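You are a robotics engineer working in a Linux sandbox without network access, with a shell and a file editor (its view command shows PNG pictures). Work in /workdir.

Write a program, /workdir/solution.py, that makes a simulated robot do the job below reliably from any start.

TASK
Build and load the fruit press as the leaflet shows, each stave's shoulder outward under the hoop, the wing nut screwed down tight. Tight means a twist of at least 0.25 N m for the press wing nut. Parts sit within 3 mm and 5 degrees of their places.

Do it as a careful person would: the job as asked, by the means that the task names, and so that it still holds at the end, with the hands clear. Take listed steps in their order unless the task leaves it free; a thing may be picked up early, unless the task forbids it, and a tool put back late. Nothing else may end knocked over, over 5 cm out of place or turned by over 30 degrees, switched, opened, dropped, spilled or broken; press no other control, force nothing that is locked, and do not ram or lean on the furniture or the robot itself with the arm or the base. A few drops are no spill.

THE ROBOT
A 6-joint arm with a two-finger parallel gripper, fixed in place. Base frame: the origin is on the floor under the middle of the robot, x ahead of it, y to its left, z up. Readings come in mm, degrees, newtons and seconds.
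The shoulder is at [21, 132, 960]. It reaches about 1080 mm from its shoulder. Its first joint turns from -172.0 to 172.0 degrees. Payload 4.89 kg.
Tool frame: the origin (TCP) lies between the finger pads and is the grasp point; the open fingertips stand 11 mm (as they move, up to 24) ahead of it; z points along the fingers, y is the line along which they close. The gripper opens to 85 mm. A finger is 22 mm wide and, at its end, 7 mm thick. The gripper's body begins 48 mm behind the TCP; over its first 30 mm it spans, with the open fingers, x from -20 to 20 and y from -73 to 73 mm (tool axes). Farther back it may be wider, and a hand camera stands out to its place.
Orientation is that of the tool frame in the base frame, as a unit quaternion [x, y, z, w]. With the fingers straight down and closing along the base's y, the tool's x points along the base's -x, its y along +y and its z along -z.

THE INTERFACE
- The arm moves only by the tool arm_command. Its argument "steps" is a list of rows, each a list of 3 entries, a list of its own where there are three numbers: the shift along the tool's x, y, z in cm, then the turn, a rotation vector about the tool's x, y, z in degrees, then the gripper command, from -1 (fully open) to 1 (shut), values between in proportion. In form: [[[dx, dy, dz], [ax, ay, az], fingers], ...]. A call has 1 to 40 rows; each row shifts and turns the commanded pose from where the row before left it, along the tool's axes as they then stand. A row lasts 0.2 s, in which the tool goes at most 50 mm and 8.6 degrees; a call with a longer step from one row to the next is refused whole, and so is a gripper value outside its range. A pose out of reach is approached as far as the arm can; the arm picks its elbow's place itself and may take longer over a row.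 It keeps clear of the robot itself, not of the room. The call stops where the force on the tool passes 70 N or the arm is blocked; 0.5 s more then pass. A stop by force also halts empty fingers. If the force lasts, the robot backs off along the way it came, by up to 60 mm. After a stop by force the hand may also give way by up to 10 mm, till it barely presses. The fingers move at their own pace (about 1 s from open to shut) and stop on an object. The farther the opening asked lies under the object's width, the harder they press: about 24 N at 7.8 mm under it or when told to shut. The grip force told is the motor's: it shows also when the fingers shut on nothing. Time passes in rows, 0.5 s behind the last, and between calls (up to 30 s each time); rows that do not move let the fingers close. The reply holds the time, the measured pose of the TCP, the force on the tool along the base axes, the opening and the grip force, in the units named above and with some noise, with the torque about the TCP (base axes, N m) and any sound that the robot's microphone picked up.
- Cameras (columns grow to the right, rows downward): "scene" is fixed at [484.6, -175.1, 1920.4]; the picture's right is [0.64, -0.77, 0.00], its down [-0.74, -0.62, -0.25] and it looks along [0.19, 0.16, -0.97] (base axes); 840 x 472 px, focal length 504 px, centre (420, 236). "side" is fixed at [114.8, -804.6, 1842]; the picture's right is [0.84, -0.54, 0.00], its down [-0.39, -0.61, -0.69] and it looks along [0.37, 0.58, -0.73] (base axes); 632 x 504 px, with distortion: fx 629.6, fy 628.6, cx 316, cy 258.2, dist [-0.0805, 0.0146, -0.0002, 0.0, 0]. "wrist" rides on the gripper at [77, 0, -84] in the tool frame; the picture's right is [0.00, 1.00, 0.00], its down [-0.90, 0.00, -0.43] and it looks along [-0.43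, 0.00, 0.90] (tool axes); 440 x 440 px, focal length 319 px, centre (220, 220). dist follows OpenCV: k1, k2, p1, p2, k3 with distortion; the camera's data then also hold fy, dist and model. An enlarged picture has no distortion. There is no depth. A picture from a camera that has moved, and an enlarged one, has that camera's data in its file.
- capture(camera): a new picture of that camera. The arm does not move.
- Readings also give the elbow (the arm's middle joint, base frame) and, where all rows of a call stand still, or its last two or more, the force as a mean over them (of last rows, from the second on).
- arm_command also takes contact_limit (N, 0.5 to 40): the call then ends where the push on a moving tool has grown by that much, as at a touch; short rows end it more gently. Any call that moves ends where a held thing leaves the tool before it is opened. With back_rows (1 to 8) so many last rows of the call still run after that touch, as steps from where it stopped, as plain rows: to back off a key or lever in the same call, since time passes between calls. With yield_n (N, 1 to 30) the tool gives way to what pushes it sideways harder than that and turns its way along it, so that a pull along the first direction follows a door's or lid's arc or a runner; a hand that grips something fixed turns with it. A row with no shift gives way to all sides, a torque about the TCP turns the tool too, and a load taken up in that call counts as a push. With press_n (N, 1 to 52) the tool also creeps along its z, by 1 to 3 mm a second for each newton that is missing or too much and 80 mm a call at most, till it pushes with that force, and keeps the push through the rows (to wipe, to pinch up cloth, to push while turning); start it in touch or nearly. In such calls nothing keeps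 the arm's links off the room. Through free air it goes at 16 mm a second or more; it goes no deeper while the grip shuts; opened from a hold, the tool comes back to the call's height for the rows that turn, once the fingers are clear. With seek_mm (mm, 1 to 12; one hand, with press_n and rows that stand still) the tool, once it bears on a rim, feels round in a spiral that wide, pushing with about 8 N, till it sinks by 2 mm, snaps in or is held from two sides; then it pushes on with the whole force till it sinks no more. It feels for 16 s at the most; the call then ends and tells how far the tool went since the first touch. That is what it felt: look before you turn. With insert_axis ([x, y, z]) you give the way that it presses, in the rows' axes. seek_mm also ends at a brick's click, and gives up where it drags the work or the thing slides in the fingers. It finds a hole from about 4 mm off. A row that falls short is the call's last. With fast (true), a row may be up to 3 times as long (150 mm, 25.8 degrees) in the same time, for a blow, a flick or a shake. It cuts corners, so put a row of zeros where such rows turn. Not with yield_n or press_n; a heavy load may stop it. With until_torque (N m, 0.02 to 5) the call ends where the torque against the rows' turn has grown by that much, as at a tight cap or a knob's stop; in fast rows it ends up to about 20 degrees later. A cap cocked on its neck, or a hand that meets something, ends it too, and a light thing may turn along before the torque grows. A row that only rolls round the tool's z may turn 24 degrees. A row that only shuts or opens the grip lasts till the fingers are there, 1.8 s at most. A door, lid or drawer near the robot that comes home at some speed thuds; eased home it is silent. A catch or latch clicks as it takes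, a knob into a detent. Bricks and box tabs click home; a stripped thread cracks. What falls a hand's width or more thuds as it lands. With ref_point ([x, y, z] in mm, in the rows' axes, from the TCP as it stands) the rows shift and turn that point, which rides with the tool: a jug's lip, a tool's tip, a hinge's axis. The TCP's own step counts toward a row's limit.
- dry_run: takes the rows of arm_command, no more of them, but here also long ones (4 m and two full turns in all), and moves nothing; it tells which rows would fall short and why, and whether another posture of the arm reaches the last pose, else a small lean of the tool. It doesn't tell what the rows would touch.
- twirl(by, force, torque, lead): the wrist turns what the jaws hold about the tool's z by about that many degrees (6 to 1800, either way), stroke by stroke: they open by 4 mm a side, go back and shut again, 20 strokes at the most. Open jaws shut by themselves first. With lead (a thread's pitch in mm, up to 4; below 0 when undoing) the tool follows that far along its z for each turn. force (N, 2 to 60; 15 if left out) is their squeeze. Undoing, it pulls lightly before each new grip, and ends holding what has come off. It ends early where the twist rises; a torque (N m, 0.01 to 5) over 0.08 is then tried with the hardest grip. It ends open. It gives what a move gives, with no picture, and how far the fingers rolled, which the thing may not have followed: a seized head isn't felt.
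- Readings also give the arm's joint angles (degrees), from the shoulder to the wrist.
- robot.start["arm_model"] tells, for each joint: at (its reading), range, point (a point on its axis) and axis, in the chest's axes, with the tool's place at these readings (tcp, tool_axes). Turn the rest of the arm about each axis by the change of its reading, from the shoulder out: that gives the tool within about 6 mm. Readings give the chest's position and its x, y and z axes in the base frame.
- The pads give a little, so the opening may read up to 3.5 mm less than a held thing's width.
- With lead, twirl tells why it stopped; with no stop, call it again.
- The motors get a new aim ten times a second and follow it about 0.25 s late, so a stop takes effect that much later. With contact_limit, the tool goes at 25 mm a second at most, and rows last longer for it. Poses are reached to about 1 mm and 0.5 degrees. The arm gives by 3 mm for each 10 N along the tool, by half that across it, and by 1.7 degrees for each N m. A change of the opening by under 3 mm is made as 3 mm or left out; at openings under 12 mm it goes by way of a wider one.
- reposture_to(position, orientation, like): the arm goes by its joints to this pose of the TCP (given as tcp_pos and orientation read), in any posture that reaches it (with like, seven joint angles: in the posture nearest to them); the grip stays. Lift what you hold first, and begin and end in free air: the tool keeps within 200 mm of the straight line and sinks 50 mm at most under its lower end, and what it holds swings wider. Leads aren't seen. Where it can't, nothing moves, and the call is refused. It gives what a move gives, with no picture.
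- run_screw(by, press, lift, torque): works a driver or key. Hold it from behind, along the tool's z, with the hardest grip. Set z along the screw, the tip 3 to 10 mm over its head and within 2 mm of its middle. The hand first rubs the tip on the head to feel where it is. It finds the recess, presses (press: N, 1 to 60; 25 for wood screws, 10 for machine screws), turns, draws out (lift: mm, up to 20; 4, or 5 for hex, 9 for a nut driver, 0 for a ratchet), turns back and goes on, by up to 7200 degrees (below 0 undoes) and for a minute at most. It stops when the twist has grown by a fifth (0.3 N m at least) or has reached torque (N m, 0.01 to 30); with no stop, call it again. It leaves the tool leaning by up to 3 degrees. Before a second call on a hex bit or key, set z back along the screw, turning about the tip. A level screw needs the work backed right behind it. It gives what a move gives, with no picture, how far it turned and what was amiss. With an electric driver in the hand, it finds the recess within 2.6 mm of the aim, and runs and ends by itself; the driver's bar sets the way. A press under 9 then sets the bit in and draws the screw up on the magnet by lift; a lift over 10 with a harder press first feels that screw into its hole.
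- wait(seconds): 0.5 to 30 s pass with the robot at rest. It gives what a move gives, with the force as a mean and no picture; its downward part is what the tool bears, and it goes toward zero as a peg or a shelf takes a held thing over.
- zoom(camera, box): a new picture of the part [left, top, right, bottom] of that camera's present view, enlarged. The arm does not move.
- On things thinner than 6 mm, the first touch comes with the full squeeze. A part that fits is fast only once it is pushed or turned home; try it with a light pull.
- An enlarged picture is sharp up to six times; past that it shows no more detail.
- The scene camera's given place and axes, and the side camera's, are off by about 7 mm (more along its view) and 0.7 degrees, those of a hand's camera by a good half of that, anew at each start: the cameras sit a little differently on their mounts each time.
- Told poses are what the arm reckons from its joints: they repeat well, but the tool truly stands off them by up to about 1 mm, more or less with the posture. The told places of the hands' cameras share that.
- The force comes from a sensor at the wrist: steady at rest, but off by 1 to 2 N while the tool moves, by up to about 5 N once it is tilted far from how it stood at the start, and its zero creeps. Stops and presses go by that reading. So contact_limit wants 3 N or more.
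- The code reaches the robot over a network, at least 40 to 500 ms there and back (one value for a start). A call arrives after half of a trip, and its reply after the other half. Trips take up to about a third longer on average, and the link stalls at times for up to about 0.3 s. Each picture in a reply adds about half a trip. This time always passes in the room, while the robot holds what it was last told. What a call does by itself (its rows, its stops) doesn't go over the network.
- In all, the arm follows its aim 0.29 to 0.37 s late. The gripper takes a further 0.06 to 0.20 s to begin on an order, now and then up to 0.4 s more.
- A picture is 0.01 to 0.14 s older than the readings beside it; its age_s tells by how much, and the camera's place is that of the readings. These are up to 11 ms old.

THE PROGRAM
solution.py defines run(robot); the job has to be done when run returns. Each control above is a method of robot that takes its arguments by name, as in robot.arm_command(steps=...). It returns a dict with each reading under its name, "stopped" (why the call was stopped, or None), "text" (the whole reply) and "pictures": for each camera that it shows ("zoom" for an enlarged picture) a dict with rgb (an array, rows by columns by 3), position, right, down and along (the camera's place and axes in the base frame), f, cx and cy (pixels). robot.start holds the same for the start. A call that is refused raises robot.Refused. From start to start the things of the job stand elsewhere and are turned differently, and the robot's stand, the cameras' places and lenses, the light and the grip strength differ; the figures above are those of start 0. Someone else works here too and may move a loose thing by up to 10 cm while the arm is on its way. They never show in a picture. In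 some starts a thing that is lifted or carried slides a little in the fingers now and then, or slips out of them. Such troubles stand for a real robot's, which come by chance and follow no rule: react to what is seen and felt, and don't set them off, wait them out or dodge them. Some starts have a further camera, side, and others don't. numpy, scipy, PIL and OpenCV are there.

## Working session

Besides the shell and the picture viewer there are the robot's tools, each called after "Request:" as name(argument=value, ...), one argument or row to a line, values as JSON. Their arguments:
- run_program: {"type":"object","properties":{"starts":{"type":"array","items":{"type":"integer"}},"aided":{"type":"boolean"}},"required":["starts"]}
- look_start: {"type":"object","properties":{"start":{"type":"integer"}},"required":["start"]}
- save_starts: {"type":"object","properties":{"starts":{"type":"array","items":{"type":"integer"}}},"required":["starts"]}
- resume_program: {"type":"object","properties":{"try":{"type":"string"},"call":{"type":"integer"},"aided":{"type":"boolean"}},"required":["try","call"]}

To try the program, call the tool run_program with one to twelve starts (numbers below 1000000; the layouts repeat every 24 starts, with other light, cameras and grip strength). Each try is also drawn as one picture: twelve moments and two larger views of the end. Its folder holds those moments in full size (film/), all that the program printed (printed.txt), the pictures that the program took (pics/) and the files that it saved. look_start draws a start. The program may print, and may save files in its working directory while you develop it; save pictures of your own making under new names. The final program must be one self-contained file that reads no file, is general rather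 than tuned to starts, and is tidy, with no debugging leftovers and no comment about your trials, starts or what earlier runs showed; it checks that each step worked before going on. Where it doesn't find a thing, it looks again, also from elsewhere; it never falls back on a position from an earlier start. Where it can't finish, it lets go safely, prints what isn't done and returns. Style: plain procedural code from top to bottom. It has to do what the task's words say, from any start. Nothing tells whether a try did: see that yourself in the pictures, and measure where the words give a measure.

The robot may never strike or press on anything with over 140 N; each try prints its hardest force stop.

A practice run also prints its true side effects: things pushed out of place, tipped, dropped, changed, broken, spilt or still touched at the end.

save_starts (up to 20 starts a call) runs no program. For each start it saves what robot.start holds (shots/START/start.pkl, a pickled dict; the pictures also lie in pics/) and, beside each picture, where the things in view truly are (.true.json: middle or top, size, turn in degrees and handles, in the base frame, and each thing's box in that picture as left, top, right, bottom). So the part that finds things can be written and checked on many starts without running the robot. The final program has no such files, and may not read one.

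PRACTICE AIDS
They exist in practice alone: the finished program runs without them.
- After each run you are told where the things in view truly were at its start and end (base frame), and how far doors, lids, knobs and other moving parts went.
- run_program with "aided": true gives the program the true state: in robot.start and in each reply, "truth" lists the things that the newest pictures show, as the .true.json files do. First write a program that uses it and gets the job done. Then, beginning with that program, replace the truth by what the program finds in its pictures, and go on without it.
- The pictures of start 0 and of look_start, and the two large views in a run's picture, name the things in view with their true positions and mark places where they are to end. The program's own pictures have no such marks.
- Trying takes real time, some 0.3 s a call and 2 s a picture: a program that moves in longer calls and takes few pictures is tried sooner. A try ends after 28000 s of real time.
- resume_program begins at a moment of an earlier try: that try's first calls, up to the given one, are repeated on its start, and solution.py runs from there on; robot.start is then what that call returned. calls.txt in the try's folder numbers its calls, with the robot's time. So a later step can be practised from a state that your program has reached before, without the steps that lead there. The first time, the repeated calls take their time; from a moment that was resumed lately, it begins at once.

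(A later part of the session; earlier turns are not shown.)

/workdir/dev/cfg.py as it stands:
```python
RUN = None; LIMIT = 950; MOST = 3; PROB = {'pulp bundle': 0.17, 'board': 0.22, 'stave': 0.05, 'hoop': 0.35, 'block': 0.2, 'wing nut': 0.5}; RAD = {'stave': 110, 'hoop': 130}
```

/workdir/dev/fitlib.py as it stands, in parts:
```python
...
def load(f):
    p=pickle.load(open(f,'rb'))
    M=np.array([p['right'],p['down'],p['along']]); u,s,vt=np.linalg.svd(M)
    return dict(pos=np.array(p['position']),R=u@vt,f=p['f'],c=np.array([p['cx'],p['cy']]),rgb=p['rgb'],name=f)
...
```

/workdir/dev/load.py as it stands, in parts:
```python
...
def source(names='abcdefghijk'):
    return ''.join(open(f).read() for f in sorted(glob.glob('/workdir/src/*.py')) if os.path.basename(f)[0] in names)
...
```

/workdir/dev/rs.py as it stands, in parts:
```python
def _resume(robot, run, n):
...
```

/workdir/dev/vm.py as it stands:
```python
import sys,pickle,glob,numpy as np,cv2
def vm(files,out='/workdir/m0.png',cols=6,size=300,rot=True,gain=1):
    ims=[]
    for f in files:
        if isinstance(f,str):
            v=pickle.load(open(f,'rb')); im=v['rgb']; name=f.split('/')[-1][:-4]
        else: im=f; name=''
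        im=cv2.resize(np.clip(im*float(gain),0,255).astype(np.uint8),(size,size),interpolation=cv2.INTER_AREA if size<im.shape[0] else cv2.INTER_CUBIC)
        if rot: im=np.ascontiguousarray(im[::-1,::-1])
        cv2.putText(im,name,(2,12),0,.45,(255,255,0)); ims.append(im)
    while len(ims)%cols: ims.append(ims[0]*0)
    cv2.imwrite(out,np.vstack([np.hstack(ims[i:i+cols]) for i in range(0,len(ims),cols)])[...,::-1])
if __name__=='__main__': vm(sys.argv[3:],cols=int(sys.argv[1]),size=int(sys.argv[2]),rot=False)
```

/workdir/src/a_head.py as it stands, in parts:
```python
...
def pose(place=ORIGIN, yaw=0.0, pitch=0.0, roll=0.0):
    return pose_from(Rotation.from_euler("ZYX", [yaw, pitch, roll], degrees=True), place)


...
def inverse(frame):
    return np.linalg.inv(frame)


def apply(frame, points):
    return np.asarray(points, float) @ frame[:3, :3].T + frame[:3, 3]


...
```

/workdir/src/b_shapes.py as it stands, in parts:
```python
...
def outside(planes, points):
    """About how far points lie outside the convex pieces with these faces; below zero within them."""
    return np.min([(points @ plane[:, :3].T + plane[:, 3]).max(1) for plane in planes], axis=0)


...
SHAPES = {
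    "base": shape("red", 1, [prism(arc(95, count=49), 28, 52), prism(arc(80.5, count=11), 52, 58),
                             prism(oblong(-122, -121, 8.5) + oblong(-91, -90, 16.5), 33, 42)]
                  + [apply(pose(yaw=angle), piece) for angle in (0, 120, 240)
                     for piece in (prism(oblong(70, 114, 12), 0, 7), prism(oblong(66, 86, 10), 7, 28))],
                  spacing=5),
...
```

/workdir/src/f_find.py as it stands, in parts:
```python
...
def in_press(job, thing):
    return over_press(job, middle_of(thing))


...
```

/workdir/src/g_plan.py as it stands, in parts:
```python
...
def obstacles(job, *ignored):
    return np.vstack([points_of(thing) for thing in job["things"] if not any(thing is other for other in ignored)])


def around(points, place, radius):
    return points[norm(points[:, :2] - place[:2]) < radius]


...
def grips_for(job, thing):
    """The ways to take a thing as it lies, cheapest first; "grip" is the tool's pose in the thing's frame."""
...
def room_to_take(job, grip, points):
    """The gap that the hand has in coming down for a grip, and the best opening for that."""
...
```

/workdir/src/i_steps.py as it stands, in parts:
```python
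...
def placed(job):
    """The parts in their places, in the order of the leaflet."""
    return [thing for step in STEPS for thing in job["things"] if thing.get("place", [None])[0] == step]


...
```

```bash
cd /workdir; cat dev/tail.py dev/x_drop2.py dev/rs.py; cat lr; ls runs | tail -12
```

```text
# ======================= development wrapper =======================
import pickle as _pk, time as _time, copy as _copy
np.set_printoptions(suppress=True, precision=1, linewidth=200); import warnings; warnings.simplefilter("ignore", UserWarning)
_P = {'depth': 0}
class _Proxy:
    def __init__(s, robot): s._r = robot; s.start = robot.start; s.Refused = robot.Refused; s.n = 0; s.t = 0; s.truth = robot.start.get('truth'); s.log = open('calls.log', 'w')
    def __getattr__(s, name):
        def call(**kw):
            r = getattr(s._r, name)(**kw); s.n += 1; s.t = r.get('time_s') or s.t
            if 'truth' in r: s.truth = r['truth']
            known = ('text','truth','pictures','stopped','chest axes','chest position','elbow','joint angles','orientation','time_s','tcp_pos','ft_force','wrist_torque','grip_width','finger_force',"joints allow a turn about the tool's z of",'taken')
            a = {k: (len(v) if k == 'steps' else v) for k, v in kw.items()}
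            st = (r.get('stopped') or '').replace('the force on the tool changed by as much as was asked', 'TOUCH').replace("; the commanded pose now lies on the row's line, as far along as the tool got", '')
            ex = {k: v for k, v in r.items() if k not in known and k != 'mean force' and 'times; it has' not in k and not k.startswith('stopped in')} or ''
            s.log.write('#%d %s %s t%s p%s F%s T%s w%s/%s %s %s\n' % (s.n, name[:4], a, r.get('time_s'), r.get('tcp_pos'), r.get('ft_force'), r.get('wrist_torque'), r.get('grip_width'), r.get('finger_force'), st, ex)); s.log.flush()
            if ex or (st and 'TOUCH' not in st and 'torque grew' not in st): _log('!!', st, ex, r.get('tcp_pos'), 'w', r.get('grip_width'))
            return r
        return call
def _log(*a):
    if 'p' in _P: _P['f'].write('#%d t%d ' % (_P['p'].n, _P['p'].t) + ' '.join(str(x) for x in a) + '\n'); _P['f'].flush()
def _e(T): return '%s%s' % (T[:3, 3], Rotation.from_matrix(T[:3, :3]).as_euler('ZYX', degrees=True))
def _t(t): return t and '%s %s s%.2f f%.2f v%.1f' % (t['kind'], _e(t['pose']), t.get('score', -1), t.get('fill', -1), t.get('sights', -1))
def _state(job): return _copy.deepcopy({k: v for k, v in job.items() if k != 'robot'})
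def _wrap(name, after):
    f = globals().get(name)
    if not f: return
    def g(job, *a, **k):
        before = _copy.deepcopy(job['held']) if isinstance(job, dict) and 'held' in job else None
        n = len(job.get('things', [])); t0 = _time.process_time()
        r = f(job, *a, **k); _P['dt'] = _time.process_time() - t0; after(job, r, before, *a); return r
    globals()[name] = g
def _view(job, v, b, *a):
    p = _P['p']; v['n'] = p.n
    _pk.dump({**{k: v[k] for k in ('told','camera','f','rgb','tool','width','centre','n')}, 'truth': p.truth, 'job': {k: x for k, x in _state(job).items() if k != 'bare' or 'bare' not in _P}}, open('v%04d.pkl' % p.n, 'wb'))
    if 'bare' in job: _P['bare'] = 1
_wrap('take_view', _view)
_wrap('calibrate', lambda job, r, b, base: _log('calibrate', r, _t(base), job['mount'], 'frame', round(heading(job['frame'][:3, 0]), 1)))
_wrap('survey', lambda job, r, b, *a: _log('survey %.0fs' % _P['dt'], 'short', short_of(job, SHAPES), ' '.join('%s%d' % (t['kind'][:2], 100 * t.get('score', 0)) for t in job['things'] if 'place' not in t)))
_wrap('inspect_press', lambda job, r, b: _log('inspect_press %.0fs' % _P['dt'], [v['n'] for v in r], [_t(dict(t, pose=inverse(job['press']) @ t['pose'])) for t in job['things'] if is_loose(t) and in_press(job, t)], 'short', short_of(job, SHAPES)))
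_wrap('inspect', lambda job, r, b, place, *a: _log('inspect %.0fs' % _P['dt'], place[:2].round(), [v['n'] for v in r], ' '.join('%s%d' % (t['kind'][:2], 100 * t.get('score', 0)) for t in sorted(job['things'], key=lambda t: norm(middle_of(t) - place)) if is_loose(t) and norm(middle_of(t) - place) < 170), 'short', short_of(job, SHAPES)))
def _plan(p): return 'grip %s w%.0f o%.0f c%.1f -> %s' % (_e(p['grip']), p['width'], p['opening'], p['total'], p['goal'].get('place', (0, _e(p['goal']['pose'])))[1])
_wrap('take', lambda job, r, b, t, p: _log('TAKE', r, _t(t), _plan(p), 'w', job['width']))
def _held(job, r, b, *a):
    d = b['grip'] @ inverse(job['held']['grip']); k = SHAPES[b['kind']]
    tr = [dict(t, centre=apply(job['frame'], t['centre'])) for t in _P['p'].truth or []]
    tr = [t for t in tr if norm(t['centre'] - apply(held_pose(job), k['middle'])) < 20]
    big = norm(d[:3, 3]) > 2 or norm(turn_between(np.eye(4), d)) > 2 
    _log('  held', b['kind'][:2], _e(d), 'w', job['width'], 'err', *(tr and (apply(inverse(held_pose(job)), tr[0]['centre']) - k['middle'], tr[0]['tilt'], round(np.degrees(np.arccos(min(1, held_pose(job)[2, 2]))))) or ()), 'SLID' if big else '')
_wrap('measure_held', _held)
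_wrap('borne_out', lambda job, r, b, t, *a: _log('  borne', r, _t(_P['fits'][-1])[:2], '%.2f f%.2f v%.2f' % tuple(_P['fits'][-1][k] for k in ('score', 'fill', 'sights')), 'held' if job['held'] else 'grip' if job['opening'] == 0 else 'pre'))
_so = slide_out
def slide_out(job):
    a = job['aim']; _so(job)
    if a is not job['aim']: _log('  SLIDE_OUT', (job['aim'] - a)[:3, 3])
_wrap('lower', lambda job, r, b, goal, *a: _log('  lower', r, job['held'] and (inverse(goal) @ held_pose(job))[:3, 3]))
_wrap('carry', lambda job, r, b, *a: _log('  carry', r, '%.1fs' % _P['dt'], job['tool'][:3, 3].round()))
_wrap('make_way', lambda job, r, b, *a: _log('make_way %.0fs' % _P['dt'], _t(r[0]), bool(r[1])))
_wrap('work_on', lambda job, r, b, step, t: step not in steps_to_do(job) and (_log('STEP', step, True), _pk.dump(_state(job), open('state_%04d.pkl' % _P['p'].n, 'wb'))))
_bf = best_fit
def best_fit(*a):
    r = _bf(*a); _P['fits'] = (_P.get('fits', []) + [r])[-2:]; return r
def _chk(job, r, b, t, v, fresh):
    f = max([x for x in _P['fits'] if x['kind'] == t['kind']], key=score_of); _P['fits'] = []
    if fresh or f['sights'] >= 1: _log('  CHECK' if fresh or 'place' not in t else '  old', 'place' in t, _t(dict(f, pose=inverse(t['goal']) @ f['pose'])), '' if fresh else 'OLD')
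_pv = press_views
def press_views(*a):
    _P['fits'] = []; return _pv(*a)
_wrap('in_place', _chk)
_wrap('tighten', lambda job, r, b: _log('  tighten', r, job['tool'][2, 3].round(1), job['twist']))
_wrap('stroke', lambda job, r, b: _P['f'].write('[%.1f %.2f]' % (job['tool'][2, 3], job['twist'])))
for _n in ('start_nut', 'screw_down', 'look_for_fallen', 'check_press', 'put_aside', 'drag', 'let_tip'):
    _wrap(_n, lambda job, r, b, *a, _n=_n: _log(' ', _n, r if not isinstance(r, dict) else _t(r), *[_t(x) for x in a if isinstance(x, dict) and 'kind' in x and 'pose' in x]))
_run = run
def run(robot):
    _P['f'] = open('log.txt', 'w'); _P['p'] = _Proxy(robot)
    try: (globals().get('_test') or _run)(_P['p'])
    finally: _log('END cpu %.0f' % _time.process_time())
exec(open('/workdir/dev/rs.py').read()); exec(open('/workdir/dev/cfg.py').read())
_R = np.random.default_rng(_time.time_ns()); _D = {'n': 0}
_move0 = move
def move(job, path, step=45.0, **o):
    h = job['held']
    if _P['p'].n > globals().get('LIMIT', 330) and not h: raise StopIteration
    if h and step == 21 and not o and not h.get('rolled') and 'place' in h['goal']:
        h['rolled'] = 1
        if h['moves'] == 1 and _D['n'] < MOST and _R.random() < PROB.get(h['kind'], 0):
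            full = path + [waiting_pose(job, h['goal']) @ h['grip']]
            stops = [blend(a, b, s) for a, b in zip(full, full[1:]) for s in np.arange(0, 1, 10 / max(10, norm((a - b)[:3, 3])))] + full[-1:]
            ks = [k for k, f in enumerate(stops) if norm((f @ inverse(h['grip']) - job['press'])[:2, 3]) < RAD.get(h['kind'], 95) and k > 2]
            if ks:
                _D['n'] += 1; k = int(_R.choice(ks))
                if not _move0(job, stops[:k:2] + [stops[k]], step): return False
                set_grip(job, min(85, job['width'] + 10)); set_grip(job, 0) if RAD.get('shut', 1) else None; job['aim'] = job['tool']
                _log('!! INJECT', h['kind'], (inverse(job['press']) @ held_pose(job))[:3, 3].round(), 'w', job['width'])
                return False
    return _move0(job, path, step, **o)
_sv = survey
def survey(job, *a):
    _D['sv'] = _D.get('sv', 0) + 1
    if _D['sv'] > 4: raise StopIteration
    return _sv(job, *a)
def _test(robot):
    try:
        if not RUN: return _run(robot)
        job = _resume(robot, *RUN)
        for s in list(STEPS)[UNTIL:]: del STEPS[s]
        build(job); move(job, column(job, job["aim"], [80]))
        print('undone', steps_to_do(job), job['tight'])
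    except StopIteration: print('LIMIT')
def _resume(robot, run, n):
    import glob
    d = glob.glob('/workdir/runs/%s*' % run)[0]
    job = _pk.load(open(d + '/v%04d.pkl' % n, 'rb'))['job']; job['robot'] = robot
    for f in sorted(glob.glob(d + '/v*.pkl')):
        if 'bare' in job: break
        job.update({k: v for k, v in _pk.load(open(f, 'rb'))['job'].items() if k == 'bare'})
    job.setdefault('tight', False); job['arm'].setdefault('front', -heading(job.get('frame', np.eye(4))[0, :3])); job.setdefault('frame', np.eye(4))
    return job
#!/bin/bash
# lr RUN FROM [N] [WIDTH]: compact log from a call on
/workdir/lg $1 '' 260 | sed -e 's/^\[.*\]#/#/' | awk -v a=$2 '{n=substr($1,2)+0} n>=a' | grep -vE 'borne True|old True|carry True|^\[|held.*err[^S]*$|lower True|CHECK True|check_press|look_for_f' | sed -e 's/ o[0-9]* c[0-9.]*//' -e 's/inspect_press [0-9]*s \[[0-9, ]*\]/IP/' -e 's/inspect [0-9]*s \(\[[^]]*\]\) \[[0-9, ]*\]/I \1/' -e 's/; the commanded.*measured one//' -e 's/ ba[0-9]* sp0//' | cut -c1-${4:-170} | head -${3:-30}
049_start74
050_start73
051_start73
052_start73
053_start80
053_start81
053_start82
053_start83
053_start84
053_start85
053_start86
053_start87
```

```bash
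cd /workdir; ./lr 053_start81 275 90 170
```

```text
#277 TAKE True stave [921.5 299.4 740.1][-135.4 -0.3 -0.] s0.89 grip [-1.8 -3.5 105.][90. -15. 180.] w10 -> 1 w 10.1
#281 !! INJECT stave [56. 76. 28.] w 10.1
#281 carry False 2.3s [818. 22. 916.]
#286 held st [-0. -0. -15.4][-0. 0. 0.] w 10.1 err [-0.5 -1.7 0.6] 1 0 SLID
#288 lower False [-0.3 -0.4 20.7]
#290 borne False st 0.10 held
#290 held st [0. 11.7 0.4][0. 0. 6.4] w 7.6 err [-9. -6.8 -1.1] 13 6 SLID
#293 borne False st 0.09 held
#297 put_aside stave [680.8 254.5 743.8][-0.1 0. -0.3] s0.50
#305 IP [] 
#309 I [681. 255.] st91 st93 st88 
#317 I [715. 240.] st84 st77 st90 
#321 I [642. 363.] st95 st91 
#327 TAKE True stave [641. 362.5 740.1][-137.6 -0.2 -0.] s0.95 grip [-1.8 0. 105.5][90. 0. 180.] w10 -> 1 w 10.1
#338 I [834. 431.] st85 st89 
#344 TAKE True stave [832.9 431.8 740.1][-81. 0.3 0.] s0.85 grip [-1.8 0. 105.5][-90. 0. 180.] w10 -> 6 w 10.1
#356 I [921. 443.] st89 
#362 TAKE True stave [921.3 442.3 740.1][164.2 -0.1 -0.] s0.89 grip [-1.8 6.7 106.2][90. 30. 180.] w10 -> 0 w 10.1
#365 held st [0. -0. -5.7][0. -0. -0.] w 10.1 err [0.3 -5.1 -0.3] 2 0 SLID
#367 lower False [0.6 0.3 19.3]
#369 held st [-0. -7.2 -0.7][-0. -0. -4.2] w 10.1 err [0.4 -1.3 -0.2] 2 4 SLID
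#381 I [856. 85.] st83 st81 
#381 make_way 2s stave [811.2 60.7 746.7][-109.7 -90. -41.8] s0.84 True
#388 TAKE True stave [811.2 60.7 746.7][118.7 -90. 89.6] s0.84 grip [20.9 0. 30.4][-180. -60. -180.] w30 -> [675.1 369.3 740.1][90. 0. 0.] w 29.9
#400 I [676. 370.] st93 st86 
#406 TAKE True stave [675.9 368.6 740.1][88.5 0.1 -0.] s0.94 grip [-1.8 -0. 105.5][90. 0. 180.] w10 -> 9 w 10.1
#421 I [748. 137.] st91 st86 
#421 make_way 6s stave [739.5 85.8 745.8][-179.1 -88.1 80.1] s0.91 True
#427 TAKE True stave [739. 85.9 745.7][-178.2 -88.3 79.5] s0.91 grip [20.2 0. 24.][0. -90. 0.] w30 -> [721.8 494.6 746.8][36. -90. 0.] w 29.9
#430 held st [-14.4 -0. 2.8][0. 8.6 0.] w 29.9 err [8.1 0.3 -0.5] 91 82 SLID
#442 I [680. 465.] st50 
#451 I [715. 240.] st79 
#451 make_way 2s stave [664.2 240.2 746.7][-169.7 90. -169.4] s0.80 True
#457 TAKE True stave [664.2 240.3 746.7][91.3 89.9 91.4] s0.80 grip [-19.5 -0. 67.][180. 45. 180.] w30 -> [680.1 254.3 740.1][0. 0. 0.] w 29.9
#460 held st [-1.6 0. -2.1][0. 1.6 0.] w 29.9 err [0.1 0.4 1.4] 0 2 SLID
#468 I [681. 254.] st93 
#474 TAKE True stave [683.4 253.5 740.1][-0.1 -0.2 0.] s0.94 grip [-1.8 -0. 105.5][90. 0. 180.] w10 -> 8 w 10.1
#489 I [680. 465.] st50 
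#489 make_way 0s stave [721.6 495.2 733.9][56.5 -89.7 -20.1] s0.50 False
#501 I [611. 522.] st50 
#501 drag None stave [652.7 553. 733.9][56.5 -89.7 -20.1] s0.50
#509 I [611. 522.] st50 
#509 make_way 0s stave [652.7 553. 733.9][56.5 -89.7 -20.1] s0.50 False
#521 I [700. 507.] st50 
#521 drag None stave [741.3 537.4 733.9][56.5 -89.7 -20.1] s0.50
#529 I [700. 507.] st50 
#529 make_way 1s stave [741.3 537.4 733.9][56.5 -89.7 -20.1] s0.50 False
#541 I [788. 491.] st50 
#541 drag None stave [829.9 521.8 733.9][56.5 -89.7 -20.1] s0.50
#565 survey 9s  le75 ra80 bl91 bl90 bl91 bl94 wi89 ho61 st92
#573 IP [] 
#581 I [796. 491.] st83 
#581 make_way 1s stave [837.4 521.7 746.7][26.5 -90. 9.1] s0.83 True
#588 TAKE True stave [838. 521. 746.7][124.9 -89.9 -89.3] s0.83 grip [21. -0. 96.4][0. 60. 180.] w30 -> [700.1 474.3 740.1][135. 0. 0.] w 29.9
#599 I [701. 475.] st93 
#605 TAKE True stave [700.3 473.6 740.1][135.1 -0. -0.] s0.94 grip [-1.8 0. 105.5][90. 0. 180.] w10 -> 7 w 10.1
#621 IP [] 
#621 STEP the staves True
#625 I [866. -385.] ho58 
#631 TAKE True hoop [865.9 -385.3 740.1][24.4 -0. 0.] s0.59 grip [-85. 0. 26.][0. 0. 180.] w16 -> 0 w 15.8
#632 !! stopped in row 31: the force on the tool passed its limit at 97 N (the readings are from after the stop) {'stops so far': '1, the hardest at 97 N'} [763.8, -184.7
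#632 carry False 0.7s [764. -184. 982.]
#633 !! {'stops so far': '1, the hardest at 97 N'} [763.3, -185.4, 995.5] w 15.8
#634 borne False ho 0.25 held
#635 !! stopped in row 10: the force on the tool passed its limit at 81 N (the readings are from after the stop) {'stops so far': '2, the hardest at 97 N'} [763.0, -154.7
#635 carry False 0.4s [763. -154. 988.]
#636 !! {'stops so far': '2, the hardest at 97 N'} [763.6, -155.6, 1000.8] w 15.8
#637 borne False ho 0.31 held
#638 !! {'stops so far': '2, the hardest at 97 N'} [761.4, -141.2, 1007.3] w 15.8
#639 !! stopped in row 3: TOUCH {'stops so far': '2, the hardest at 97 N'} [761.9, -141.1, 990.1] w 15.8
#639 carry False 0.4s [762. -141. 990.]
#640 !! {'stops so far': '2, the hardest at 97 N'} [760.8, -141.0, 1004.9] w 15.8
#641 borne False ho 0.20 held
#642 !! stopped in row 20: the held thing left the tool {'stops so far': '2, the hardest at 97 N'} [829.7, 53.9, 933.2] w 0.0
#643 !! {'stops so far': '2, the hardest at 97 N'} [829.8, 53.9, 933.2] w 0.0
#643 carry False 1.1s [830. 54. 933.]
#643 put_aside None
#644 !! {'stops so far': '2, the hardest at 97 N'} [829.8, 53.9, 1033.3] w 0.0
#645 !! {'stops so far': '2, the hardest at 97 N'} [814.2, 117.1, 999.8] w 85.0
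#647 !! {'stops so far': '2, the hardest at 97 N'} [764.9, 49.2, 1000.0] w 85.0
#649 !! {'stops so far': '2, the hardest at 97 N'} [822.5, -11.0, 1000.1] w 85.0
#650 I [830. 54.] ho59 
#651 !! {'stops so far': '2, the hardest at 97 N'} [792.0, -28.0, 1013.0] w 85.0
#653 !! {'stops so far': '2, the hardest at 97 N'} [734.1, -21.7, 1012.3] w 85.0
#655 !! {'stops so far': '2, the hardest at 97 N'} [730.1, -76.7, 1012.5] w 85.0
#657 !! {'stops so far': '2, the hardest at 97 N'} [788.5, -78.6, 1012.9] w 85.0
#658 IP ['hoop [53.9 -16.8 29.][80.8 -14.2 59.5] s0.62'] 
#658 CHECK False stave [0. 1.1 -2.7][-0.3 0.6 1.7] s0.35 
#658 CHECK False stave [-1.2 -0. 1.9][-1. 1.9 0.3] s0.37 
#659 !! {'stops so far': '2, the hardest at 97 N'} [792.0, -27.7, 1012.9] w 85.3
```

```bash
cd /workdir; ls runs/053_start81 | grep -v '^v0' | head -20; grep -E '^#6(2[6-9]|3[0-9]|4[0-3]) ' runs/053_start81/calls.log | cut -c1-230; cat dev/t9.py
```

```text
calls.log
calls.txt
film
film.png
log.txt
pics
printed.txt
solution.py
state_0089.pkl
state_0183.pkl
state_0621.pkl
#626 arm_ {'steps': 32} t1693.5 p[788.1, -421.2, 846.0] F[0.0, 1.2, 0.5] T[-0.16, -0.01, 0.04] w38.5/0.1  
#627 capt {'camera': 'wrist'} tNone pNone FNone TNone wNone/None  
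#628 arm_ {'steps': 4} t1695.8 p[788.1, -421.1, 801.3] F[-0.2, 0.9, 0.6] T[-0.11, -0.03, 0.06] w38.5/0.1  
#629 arm_ {'steps': 9, 'contact_limit': 5} t1698.6 p[788.5, -420.9, 765.9] F[0.2, 1.0, 0.9] T[-0.13, 0.03, 0.04] w38.5/0.0  
#630 arm_ {'steps': 2} t1700.6 p[788.5, -420.8, 766.1] F[0.0, 1.6, 0.8] T[-0.13, 0.0, 0.07] w15.8/21.4  
#631 capt {'camera': 'wrist'} tNone pNone FNone TNone wNone/None  
#632 arm_ {'steps': 33} t1708.8 p[763.8, -184.7, 982.5] F[-2.0, -0.5, 4.9] T[0.11, 0.3, 0.14] w15.8/22.0 stopped in row 31: the force on the tool passed its limit at 97 N (the readings are from after the stop); the commanded pose 
#633 arm_ {'steps': 3} t1710.5 p[763.3, -185.4, 995.5] F[-0.1, 1.1, -2.5] T[-0.23, 0.01, 0.02] w15.8/21.7  {'stops so far': '1, the hardest at 97 N'}
#634 zoom {'camera': 'wrist', 'box': [9, 0, 429, 420]} tNone pNone FNone TNone wNone/None  
#635 arm_ {'steps': 10} t1714.1 p[763.0, -154.7, 988.3] F[-2.1, 1.0, 5.0] T[0.0, 0.31, 0.11] w15.8/21.9 stopped in row 10: the force on the tool passed its limit at 81 N (the readings are from after the stop); the commanded pose i
#636 arm_ {'steps': 3} t1715.7 p[763.6, -155.6, 1000.8] F[0.1, 1.1, -2.7] T[-0.17, 0.0, 0.04] w15.8/21.2  {'stops so far': '2, the hardest at 97 N'}
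#637 zoom {'camera': 'wrist', 'box': [10, 0, 430, 420]} tNone pNone FNone TNone wNone/None  
#638 arm_ {'steps': 6} t1718.9 p[761.4, -141.2, 1007.3] F[0.3, -0.3, -2.4] T[-0.27, -0.09, 0.03] w15.8/22.5  {'stops so far': '2, the hardest at 97 N'}
#639 arm_ {'steps': 14, 'contact_limit': 6.0} t1720.8 p[761.9, -141.1, 990.1] F[0.5, 0.5, -1.6] T[-0.28, -0.02, 0.04] w15.8/22.0 stopped in row 3: TOUCH {'stops so far': '2, the hardest at 97 N'}
#640 arm_ {'steps': 3} t1722.4 p[760.8, -141.0, 1004.9] F[0.1, 0.9, -2.5] T[-0.13, 0.01, 0.03] w15.8/22.2  {'stops so far': '2, the hardest at 97 N'}
#641 zoom {'camera': 'wrist', 'box': [9, 0, 429, 420]} tNone pNone FNone TNone wNone/None  
#642 arm_ {'steps': 40} t1729.0 p[829.7, 53.9, 933.2] F[0.5, 1.3, 0.0] T[-0.15, 0.03, 0.05] w0.0/18.1 stopped in row 20: the held thing left the tool; the commanded pose is now the measured one {'stops so far': '2, the hardest at 
#643 arm_ {'steps': 2} t1730.4 p[829.8, 53.9, 933.2] F[0.3, 0.8, 0.2] T[-0.09, 0.02, 0.04] w0.0/17.6  {'stops so far': '2, the hardest at 97 N'}
from load import *
exec(source()); G=globals(); ims=[]
for a in sys.argv[1:]:
    r,n=a.split(':'); d=glob.glob('/workdir/runs/%s*'%r)[0]
    v=pickle.load(open(d+'/v%04d.pkl'%int(n),'rb')); job=v['job']; prepare_view(job,v)
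    T=[t for t in job['things'] if t['kind'] not in ('base','spindle')]
    ims.append(overlay(v,T,G,int(os.environ.get('K',1))))
    if os.environ.get('L'): ims.append(labels(v))
show(ims,4)
```

```bash
cd /workdir/dev; python t9.py 053_start81:627 053_start81:631 053_start81:634 053_start81:637 053_start81:641 053_start81:646 053_start81:648 053_start81:652; python - <<'E'
from load import *
exec(source())
v=pickle.load(open('/workdir/runs/053_start81/v0631.pkl','rb')); j=v['job']
for t in j['things']:
    if 'place' not in t: print(t['kind'], t['pose'][:3,3].round(), Rotation.from_matrix(t['pose'][:3,:3]).as_euler('ZYX',degrees=True).round(), round(t.get('score',0),2))
print(j['table'], j['frame'].round(2))
for t in v['truth'] or []: print(t['name'] if 'name' in t else t.keys(), t['centre'])
E
```

```text
base [760. -51. 740.] [-0. -0. -0.] 0.62
spindle [760. -51. 782.] [-0. -0. -0.] 0
leaflet [987.  81. 742.] [-9. -0.  0.] 0.76
rack [830. 239. 740.] [ 0. -0.  0.] 0.81
block [ 586. -204.  740.] [67.  0.  0.] 0.92
block [ 618. -361.  740.] [31.  0. -0.] 0.9
block [ 614. -507.  740.] [-155.   -0.   -0.] 0.92
block [ 850. -199.  736.] [-61.  -1.   4.] 0.94
wing nut [ 710. -213.  740.] [4. 0. 0.] 0.89
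hoop [ 866. -385.  740.] [24. -0.  0.] 0.59
740.1165029886362 [[ 1. -0.  0.  0.]
 [ 0.  1.  0.  0.]
 [ 0.  0.  1.  0.]
 [ 0.  0.  0.  1.]]
oak stave [723.0, 1.0, 834.0]
oak stave [820.0, -30.0, 834.0]
oak stave [798.0, 1.0, 834.0]
oak stave [821.0, -70.0, 834.0]
oak stave [722.0, -102.0, 834.0]
oak stave [760.0, 14.0, 834.0]
oak stave [760.0, -114.0, 834.0]
oak stave [798.0, -102.0, 834.0]
oak stave [699.0, -70.0, 834.0]
oak stave [699.0, -30.0, 834.0]
pulp bundle [761.0, -21.0, 813.0]
half-moon board [759.0, -20.0, 851.0]
pulp bundle [760.0, -81.0, 813.0]
half-moon board [760.0, -82.0, 851.0]
press block [847.0, -200.0, 751.0]
press block [586.0, -203.0, 751.0]
```

View /workdir/m0.png

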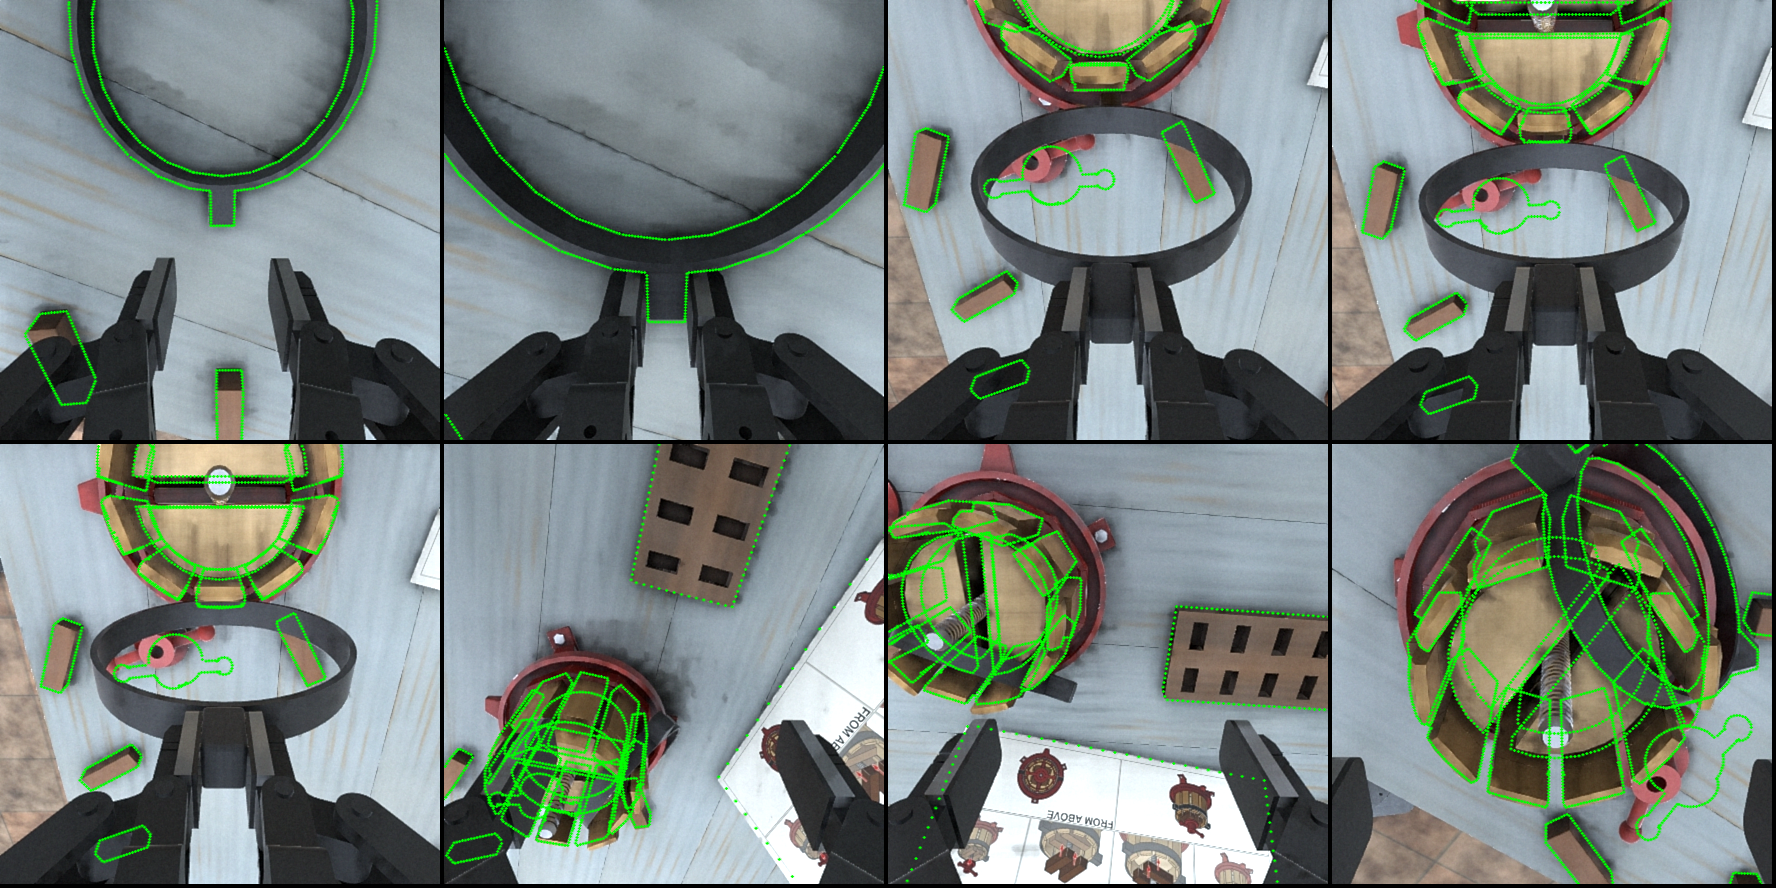

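```bash
cd /workdir; grep -H -oE '^#[0-9]+ .*passed its limit at [0-9]+ N' runs/*/calls.log | sed -E 's/ arm_.*limit at/ /' | tail -20; echo; grep -H -E 'borne False.*held' runs/*/log.txt | awk '{print $1,$5,$6}' | tr '\n' ';' | cut -c1-1500; echo; grep -h -E 'held ho' runs/0[3-5]*/log.txt | awk '{print}' | sed -E 's/.*held ho//' | cut -c1-50 | sort | uniq -c | sort -rn | head -30
```

```text
runs/053_start81/calls.log:#632  97 N
runs/053_start81/calls.log:#635  81 N

runs/053_start80/log.txt:#132 pu 0.40;runs/053_start80/log.txt:#136 pu 0.30;runs/053_start80/log.txt:#186 pu 0.41;runs/053_start80/log.txt:#190 pu 0.43;runs/053_start81/log.txt:#290 st 0.10;runs/053_start81/log.txt:#293 st 0.09;runs/053_start81/log.txt:#634 ho 0.25;runs/053_start81/log.txt:#637 ho 0.31;runs/053_start81/log.txt:#641 ho 0.20;runs/053_start82/log.txt:#760 bl 0.29;runs/053_start84/log.txt:#263 st 0.16;runs/053_start84/log.txt:#266 st 0.14;runs/053_start86/log.txt:#379 ho 0.02;runs/053_start86/log.txt:#383 ho 0.01;runs/053_start86/log.txt:#387 ho 0.05;runs/053_start86/log.txt:#473 ho 0.44;

      4  [ 0. -0.  0.][ 0.  0. -0.] w 16.0 err 
      2  [0. 0. 0.][-0.  0.  0.] w 16.0 err 
      2  [-0.  0. -0.][-0.  0.  0.] w 16.0 err 
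      2  [ 0. -0.  0.][-0.  0. -0.] w 15.9 err 
      2  [ 0. -0.  0.][-0.  0.  0.] w 15.8 err 
      2  [ 0.  0. -0.][0. 0. 0.] w 16.1 err 
      1  [0. 0. 0.][0. 0. 0.] w 16.0 err 
      1  [0. 0. 0.][-0.  0. -0.] w 16.1 err 
      1  [0. 0. 0.][-0.  0.  0.] w 16.5 err 
      1  [0. 0. 0.][ 0.  0. -0.] w 16.1 err 
      1  [0. 0. 0.][ 0.  0. -0.] w 15.8 err 
      1  [-0. -0. -0.][-0.  0.  0.] w 15.9 err 
      1  [-0. -0. -0.][ 0.  0. -0.] w 16.0 err 
      1  [-0. -0.  0.][0. 0. 0.] w 16.0 err 
      1  [-0. -0.  0.][0. 0. 0.] w 15.9 err 
      1  [-0. -0.  0.][ 0.  0. -0.] w 16.5 err 
      1  [-0.  0. -0.][0. 0. 0.] w 15.8 err 
      1  [-0.  0. -0.][-0.  0.  0.] w 18.8 err 
      1  [-0.  0. -0.][-0.  0.  0.] w 15.9 err 
      1  [-0.  0. -0.][ 0.  0. -0.] w 16.0 err 
      1  [-0.  0. -0.][ 0.  0. -0.] w 15.9 err 
      1  [-0.  0.  0.][-0.  0. -0.] w 4.5 err 
      1  [-0.  0.  0.][-0.  0. -0.] w 17.1 err 
      1  [-0.  0.  0.][-0.  0.  0.] w 15.8 err 
      1  [ 0. -0. -0.][0. 0. 0.] w 18.8 err 
      1  [ 0. -0. -0.][-0.  0. -0.] w 16.0 err 
      1  [ 0. -0. -0.][-0.  0. -0.] w 15.8 err 
      1  [ 0. -0. -0.][-0.  0.  0.] w 15.9 err 
      1  [ 0. -0.  0.][0. 0. 0.] w 16.1 err 
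      1  [ 0. -0.  0.][-0.  0. -0.] w 18.3 err 
```

```bash
cd /workdir; grep -H -E 'held ho.*SLID' runs/*/log.txt | cut -c6-140; ./lr 053_start86 365 30 150; grep -E '^#(37[4-9]|38[0-9]) ' runs/053_start86/calls.log | cut -c1-170
```

```text
018_start28/log.txt:#417 t1151   held ho 0.00 [ 0. -0.  0.][ 0.  0. -0.] w 16.0 err SLID
#368 I [773. -470.] ho51 
#374 TAKE True hoop [772.5 -470.2 739.8][95.9 0. 0.1] s0.51 grip [85. 0. 25.9][180. 0. 180.] w16 -> 0 w 15.9
#377 !! INJECT hoop [23. -27. 124.] w 19.2
#377 carry False 0.9s [683. -191. 932.]
#379 borne False ho 0.02 held
#381 carry False 0.4s [665. -169. 930.]
#383 borne False ho 0.01 held
#385 carry False 0.4s [661. -161. 930.]
#387 borne False ho 0.05 held
#388 !! stopped in row 5: the held thing left the tool [373.7, -559.7, 956.0] w 0.0
#389 carry False 0.6s [660. -132. 956.]
#389 put_aside None
#396 I [660. -132.] ho67 
#404 IP ['hoop [12.3 -8.3 74.2][-92.1 25.7 -23.7] s0.66'] 
#404 CHECK False stave [2.1 1.4 0.9][0.4 -4. 1.] s0.69 
#404 CHECK False stave [0.1 -0.4 -0.2][0.2 -1.1 0.8] s0.47 
#404 CHECK False stave [-1.2 -1.2 4.6][-1.9 0.7 -0.5] s0.34 
#413 IP ['stave [34.6 -47. 0.][-52.7 -0. 0.] s0.60', 'stave [-38. -49.3 -0.][-127.2 0. 0.] s0.48', 'stave [1.8 -66.9 1.7][-90.4 -4.8 1.5] s0.77', 'hoo
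#422 IP ['stave [39.2 -56.3 2.2][-52.4 -6.4 -1.5] s0.79', 'stave [-37.9 -49.5 -0.][-127.3 0. 0.] s0.45', 'stave [2. -67.2 1.7][-90.2 -5. 1.5] s0.74', 
#431 IP ['stave [39.6 -56.1 1.9][-52.4 -6.4 -1.2] s0.77', 'stave [-37.9 -49.4 -0.][-127.7 0. 0.] s0.43', 'stave [3. -68.2 1.8][-90.3 -5.6 2.2] s0.73',
#431 make_way 1s hoop [671.9 -258.1 856.2][-92.2 25.6 -23.8] s0.62 True
#431 make_way 1s hoop [671.9 -258.1 856.2][-92.2 25.6 -23.8] s0.62 True
#433 borne False ho 0.29 pre
#433 TAKE False hoop [671.9 -258.1 856.2][-92.2 25.6 -23.8] s0.62 grip [85. 0. 25.4][180. 0. 180.] w16 -> [594.5 290.3 739.8][0. 0. 0.] w 37.5
#441 IP ['stave [38.8 -56.4 2.][-53. -6.3 -1.7] s0.75', 'stave [-38.2 -49.1 -0.][-127.6 0. 0.] s0.49', 'stave [1.5 -67.7 1.8][-90.2 -5.3 1.3] s0.78', 
#441 make_way 1s hoop [671.8 -257.9 856.1][-92.3 25.7 -23.7] s0.62 True
#441 make_way 1s hoop [671.8 -257.9 856.1][-92.3 25.7 -23.7] s0.62 True
#445 TAKE False hoop [671.8 -257.9 856.1][-92.3 25.7 -23.7] s0.62 grip [85. 0. 25.4][-180. 0. -180.] w16 -> [594.5 290.3 739.8][0. 0. 0.] w 37.5
#453 IP ['stave [39.1 -56.2 2.][-53. -6.3 -1.4] s0.77', 'stave [-38.2 -48.8 -0.][-128.3 0. 0.] s0.48', 'stave [3.5 -68.6 2.1][-90.1 -6.2 2.4] s0.75', 
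#453 make_way 1s hoop [672. -258.2 855.9][-92.9 26. -24.2] s0.65 True
#374 capt {'camera': 'wrist'} tNone pNone FNone TNone wNone/None  
#375 arm_ {'steps': 24} t1040.8 p[347.9, -617.9, 931.8] F[-0.1, -0.5, -2.1] T[0.24, -0.16, 0.0] w15.9/22.3  
#376 arm_ {'steps': 2} t1042.7 p[348.0, -617.7, 931.9] F[-0.1, -0.2, 0.1] T[0.04, -0.01, 0.0] w25.5/0.1  
#377 arm_ {'steps': 2} t1044.6 p[348.1, -617.8, 931.7] F[0.8, -0.7, 0.3] T[0.12, 0.11, 0.08] w19.2/21.7  
#378 arm_ {'steps': 3} t1046.3 p[347.8, -617.5, 946.7] F[-0.4, -0.8, -1.6] T[0.14, 0.13, 0.02] w17.1/21.9  
#379 zoom {'camera': 'wrist', 'box': [9, 0, 429, 420]} tNone pNone FNone TNone wNone/None  
#380 arm_ {'steps': 6} t1049.7 p[349.0, -592.9, 951.3] F[-3.0, -6.6, -4.5] T[-0.09, 0.02, 0.1] w16.8/22.1  
#381 arm_ {'steps': 8, 'contact_limit': 6.0} t1052.0 p[351.4, -589.8, 930.4] F[-0.8, -0.5, -0.9] T[0.15, 0.05, 0.0] w16.8/22.3 stopped in row 4: TOUCH 
#382 arm_ {'steps': 3} t1053.7 p[351.1, -590.2, 945.3] F[-0.9, -1.1, -1.9] T[0.14, 0.06, 0.01] w16.5/21.5  
#383 zoom {'camera': 'wrist', 'box': [10, 0, 430, 420]} tNone pNone FNone TNone wNone/None  
#384 arm_ {'steps': 6} t1057.2 p[348.7, -587.8, 950.1] F[-5.2, -10.3, -8.0] T[-0.07, 0.14, 0.09] w16.5/22.0  
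#385 arm_ {'steps': 8, 'contact_limit': 6.0} t1059.5 p[353.6, -581.3, 930.4] F[-0.5, -0.4, -1.1] T[0.11, 0.04, -0.01] w16.5/21.5 stopped in row 4: TOUCH 
#386 arm_ {'steps': 3} t1061.2 p[351.0, -583.9, 943.9] F[-7.2, -8.1, -6.8] T[-0.09, 0.17, 0.04] w16.5/21.6  
#387 zoom {'camera': 'wrist', 'box': [9, 0, 429, 420]} tNone pNone FNone TNone wNone/None  
#388 arm_ {'steps': 40} t1064.6 p[373.7, -559.7, 956.0] F[0.0, -0.4, 0.1] T[0.05, 0.01, 0.0] w0.0/17.8 stopped in row 5: the held thing left the tool; the commanded pose 
#389 arm_ {'steps': 2} t1066.2 p[373.9, -559.7, 955.9] F[-0.2, -0.6, 0.1] T[0.09, -0.02, 0.0] w0.0/17.5  
```

```bash
cd /workdir; cp -r src dev/src_bak6; cat dev/ed.py dev/load.py | head -70; cat dev/t30.py; cat dev/t25.py
```

```text
def sub(f,a,b):
    f='/workdir/'+f; s=open(f).read(); assert s.count(a)==1,(f,a,s.count(a)); open(f,'w').write(s.replace(a,b))
def fn(f,name,new):
    """replace a top-level function"""
    import re
    f='/workdir/'+f; s=open(f).read(); a=s.index('def %s('%name); m=re.search(r'\n\n\n(?=\S)|\Z',s[a:]); b=a+m.start()
    open(f,'w').write(s[:a]+new.strip('\n')+(s[b:] or '\n'))
import sys,glob,pickle,os,time
import numpy as np
np.set_printoptions(suppress=True,precision=2,linewidth=170)
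sys.path.insert(0,'/workdir/dev')
from vm import vm
def source(names='abcdefghijk'):
    return ''.join(open(f).read() for f in sorted(glob.glob('/workdir/src/*.py')) if os.path.basename(f)[0] in names)
def views(d): return [dict(pickle.load(open(f,'rb')),name=f) for f in sorted(glob.glob(str(d)+'/v*.pkl'))]
import cv2
def truth_things(V,G):
    T={}
    for v in V:
        for t in v['truth'] or []: T[(t['name'],tuple(t['centre']))]=t
    o=[]
    for t in T.values():
        k={'oak stave':'stave','pulp bundle':'pulp bundle','half-moon board':'board','press block':'block'}[t['name']]
        o.append({'kind':k,'pose':G['pose']((t['centre'][0],t['centre'][1],t['foot_top_z'][0]),t['yaw'])})
    return o
def overlay(v,things,G,k=2,gain=1.2):
    im=cv2.resize(np.clip(v['rgb']*gain,0,255).astype(np.uint8),None,fx=k,fy=k,interpolation=cv2.INTER_CUBIC)
    for t in things:
        if np.abs(G['project'](v,G['middle_of'](t))-220).max()>400: continue
        P,N=G['outline'](t,v)
        for u in G['project'](v,P): cv2.circle(im,tuple(np.round(((u+.5)*k-.5)*16).astype(int).tolist()),14,(0,255,0),-1,cv2.LINE_AA,4)
    return im
PAL={'table':(128,128,128),'dark':(0,0,0),'white':(255,255,255),'red':(255,0,0),'pale':(255,255,120),'oak':(0,200,0),'brown':(0,80,255)}
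def labels(v):
    im=sum(v['colours'][k][...,None]*np.array(c) for k,c in PAL.items())
    return (im*(.4+.6*v['clear'][...,None])+(1-v['clear'][...,None])*np.array([60,0,60])).clip(0,255).astype(np.uint8)
def start(s,G):
    cal=pickle.load(open('/workdir/dev/cal.pkl','rb')); V=views('/workdir/data/%d'%s)
    X=np.vstack([G['log_colours'](v['rgb'])[60:280].reshape(-1,3)[::7,:2] for v in V[5:10]]); w=np.median(X,0)
    for r in(.1,.05,.03): w=np.median(X[np.linalg.norm(X-w,axis=1)<r],0)
    job={'mount':cal[s][0],'cast':w,'base':cal[s][1],'table':cal[s][1][2,3]}
    for v in V: G['prepare_view'](job,v)
    return job,V
def rect(v,G,o,ex,ey,xr,yr,res,grid=10,gain=1.2):
    xs=np.arange(xr[0],xr[1],res); ys=np.arange(yr[1],yr[0],-res); X,Y=np.meshgrid(xs,ys)
    P=np.array(o,float)+X[...,None]*np.array(ex,float)+Y[...,None]*np.array(ey,float)
    u=G['project'](v,P).astype(np.float32)
    im=cv2.remap(v['rgb'],u[...,0],u[...,1],cv2.INTER_CUBIC)
    im=np.clip(im*float(gain),0,255).astype(np.uint8); ov=im.copy()
    for x in np.arange(np.ceil(xr[0]/grid)*grid,xr[1],grid):
        i=int(round((x-xr[0])/res)); cv2.line(ov,(i,0),(i,9999),(0,255,0),1); cv2.putText(im,'%g'%x,(i+1,12),0,.35,(255,255,0))
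    for y in np.arange(np.ceil(yr[0]/grid)*grid,yr[1],grid):
        i=int(round((yr[1]-y)/res)); cv2.line(ov,(0,i),(9999,i),(0,255,0),1); cv2.putText(im,'%g'%y,(1,i-2),0,.35,(255,255,0))
    return cv2.addWeighted(im,.8,ov,.2,0)
def show(ims,cols=9,out='/workdir/m0.png'):
    rows=[ims[i:i+cols] for i in range(0,len(ims),cols)]; o=[]
    for r in rows:
        h=max(i.shape[0] for i in r); o.append(np.hstack([np.pad(i,((0,h-i.shape[0]),(0,4),(0,0))) for i in r]))
    w=max(i.shape[1] for i in o)
    cv2.imwrite(out,np.vstack([np.pad(i,((0,4),(0,w-i.shape[1]),(0,0))) for i in o])[...,::-1])
def old_views(d,names,G,tool_from=True):
    o={}
    for n in names:
        p=pickle.load(open('/workdir/runs/%s/%s.pkl'%(d,n),'rb')); v=G['make_view'](p,None,85)
        v['tool']=v['told']@np.linalg.inv(G['camera_pose'](np.eye(4))); o[n]=v
    return o
from load import *
exec(source()); G=globals(); exec(open('rs.py').read().replace('_pk','pickle'))
np.set_printoptions(suppress=True,precision=1,linewidth=200)
job=_resume(None,sys.argv[1],int(sys.argv[2])); P=inverse(job['press'])
for b in [t for t in job['things'] if is_loose(t) and in_press(job,t)]:
    print(b['kind'],(P@b['pose'])[:3,3],heading((P@b['pose'])[:3,0]))
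    pts=obstacles(job,b); out=[]
    for g in grips_for(job,b):
        r,o=room_to_take(job,g,pts)
        lim=min(((clearance(job,g['tool'],o,points_of(t)),t['kind']) for t in job['things'] if t is not b))
        inner=min((clearance(job,g['tool']@pose((0,0,-d)),o,pts),) for d in (4,))
        out.append((round(r,1),o,g['grip'][:3,3].round().tolist(),round(lean_of(g['tool'])),round(lim[0],1),lim[1],round(inner[0],1)))
    for o in sorted(out,reverse=True)[:8]: print(*o)
from load import *
exec(source()); G=globals(); exec(open('rs.py').read().replace('_pk','pickle'))
def V(run,ns):
    d=glob.glob('/workdir/runs/%s*'%run)[0]; o=[]
    for n in ns:
        v=pickle.load(open(d+'/v%04d.pkl'%n,'rb')); prepare_view(v['job'],v); o.append(v)
    return o
def E(T): return '%s%s' % (T[:3, 3].round(1), Rotation.from_matrix(T[:3, :3]).as_euler('ZYX', degrees=True).round(1))
if __name__=='__main__':
  job=_resume(None,'048_start72',398); b=[t for t in job['things'] if 'left' in t][0]; print(E(b['pose']))
  job2=_resume(None,'048_start72',402); print(E([t for t in job2['things'] if 'left' in t][0]['pose']))
  ims=[]
  for ns in ((398,400),(402,404,406,408)):
    vs=V('048_start72',ns); cover(job["things"],vs,b)
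    for v in vs:
        t=dict(b); judge(t,[v]); print(v['n'],{k:round(float(t[k]),2) for k in ('score','fill','sights')})
        c=project(v,middle_of(b)).astype(int); crop=lambda im,k:im[max(0,(c[1]-70)*k):(c[1]+70)*k,max(0,(c[0]-70)*k):(c[0]+70)*k]
        ims+= [crop(overlay(v,[b],G,2),2),cv2.resize(crop(labels(v),1),None,fx=2,fy=2,interpolation=0)]
        print('   tint',np.median(sample(v['tints'],project(v,apply(b['pose'],SHAPES['block']['inner']))),axis=0)*[1,1,4])
    f=best_fit('block',[b['pose']],vs,STACKED,(4,2,1.5,1)); print(E(f['pose']),f['score'],f['fill'])
  show(ims,6)
```

```bash
cd /workdir/dev; cat > t35.py <<'E'
# share of blocks lying flat on the boards that have a grip
from load import *
exec(source()); G=globals(); exec(open('rs.py').read().replace('_pk','pickle'))
np.set_printoptions(suppress=True,precision=1,linewidth=200)
d=glob.glob('/workdir/runs/053_start83*')[0]
n=max(int(f[-8:-4]) for f in glob.glob(d+'/v*.pkl') if int(f[-8:-4])<=669)
job=_resume(None,'053_start83',n); job['things']=[t for t in job['things'] if not (t['kind']=='block' and in_press(job,t))]
print(Counter(t['place'][0] for t in placed(job)))
pts=around(obstacles(job),job['press'][:3,3],400)
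exec(sys.argv[1] if len(sys.argv)>1 else '')
for d_ in (18,20,22,24,26,28,30):
    row=[]
    for a in (0,3,6,9):
        for yaw in (0,18,9):
            b={'kind':'block','pose':job['press']@pose(yaw=yaw)@pose((d_,a,76),90)}
            if outside(SHAPES['block']['planes'],apply(inverse(b['pose']),pts[pts[:,2]>job['press'][2,3]+77])).min()<0: row.append('  x '); continue
            row.append('%4.1f'%max(room_to_take(job,g,pts)[0] for g in grips_for(job,b)))
        row.append('|')
    print(d_,*row)
E
time python t35.py; python t35.py 'GRIPS["block"]=[grip_at((s*o,0,27),22,0,cost=9,lean=30) for s in (-1,1) for o in (0,6,12,18,21,24,27)]'
```

```text
Counter({'the staves': 10, 'the pulp bundles': 2, 'the boards': 2, 'the hoop': 1})
18  1.7  0.4  1.0 |  1.9  0.4  0.8 |  1.7  0.4  1.0 |  0.0  0.0  0.0 |
20  1.7  0.1  0.1 |  1.9  0.0  0.5 |  1.7  0.0  0.1 |  0.0  0.0  0.0 |
22  0.0  0.0  0.0 |  0.0  0.0  0.0 |  0.0  0.0  0.0 |  0.0  0.0  0.0 |
24  0.0  0.0  0.0 |  0.0  0.0  0.0 |  0.0  0.0  0.0 |   x   0.0   x  |
26  0.0  0.0  0.0 |  0.0  0.0  0.0 |  0.0  0.0  0.0 |   x   0.0   x  |
28  0.0  0.0  0.0 |  0.0  0.0  0.0 |   x   0.0   x  |   x    x    x  |
30  0.0  0.0  0.0 |  0.0  0.0   x  |   x    x    x  |   x    x    x  |
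Counter({'the staves': 10, 'the pulp bundles': 2, 'the boards': 2, 'the hoop': 1})
18  2.2  0.8  1.0 |  2.2  1.4  1.4 |  2.2  1.4  1.4 |  1.4  1.4  1.4 |
20  1.9  0.7  0.8 |  1.9  0.7  0.8 |  1.9  0.7  0.6 |  0.7  0.7  0.8 |
22  0.5  0.5  0.6 |  0.5  0.5  0.4 |  0.5  0.5  0.4 |  0.5  0.5  0.4 |
24  0.5  0.0  0.6 |  0.5  0.0  0.0 |  0.5  0.0  0.0 |   x   0.0   x  |
26  0.0  0.0  0.0 |  0.0  0.0  0.0 |  0.0  0.0  0.0 |   x   0.0   x  |
28  0.0  0.0  0.0 |  0.0  0.0  0.0 |   x   0.0   x  |   x    x    x  |
30  0.0  0.0  0.0 |  0.0  0.0   x  |   x    x    x  |   x    x    x  |
real	3m29.620s
user	3m29.359s
sys	0m0.134s
```

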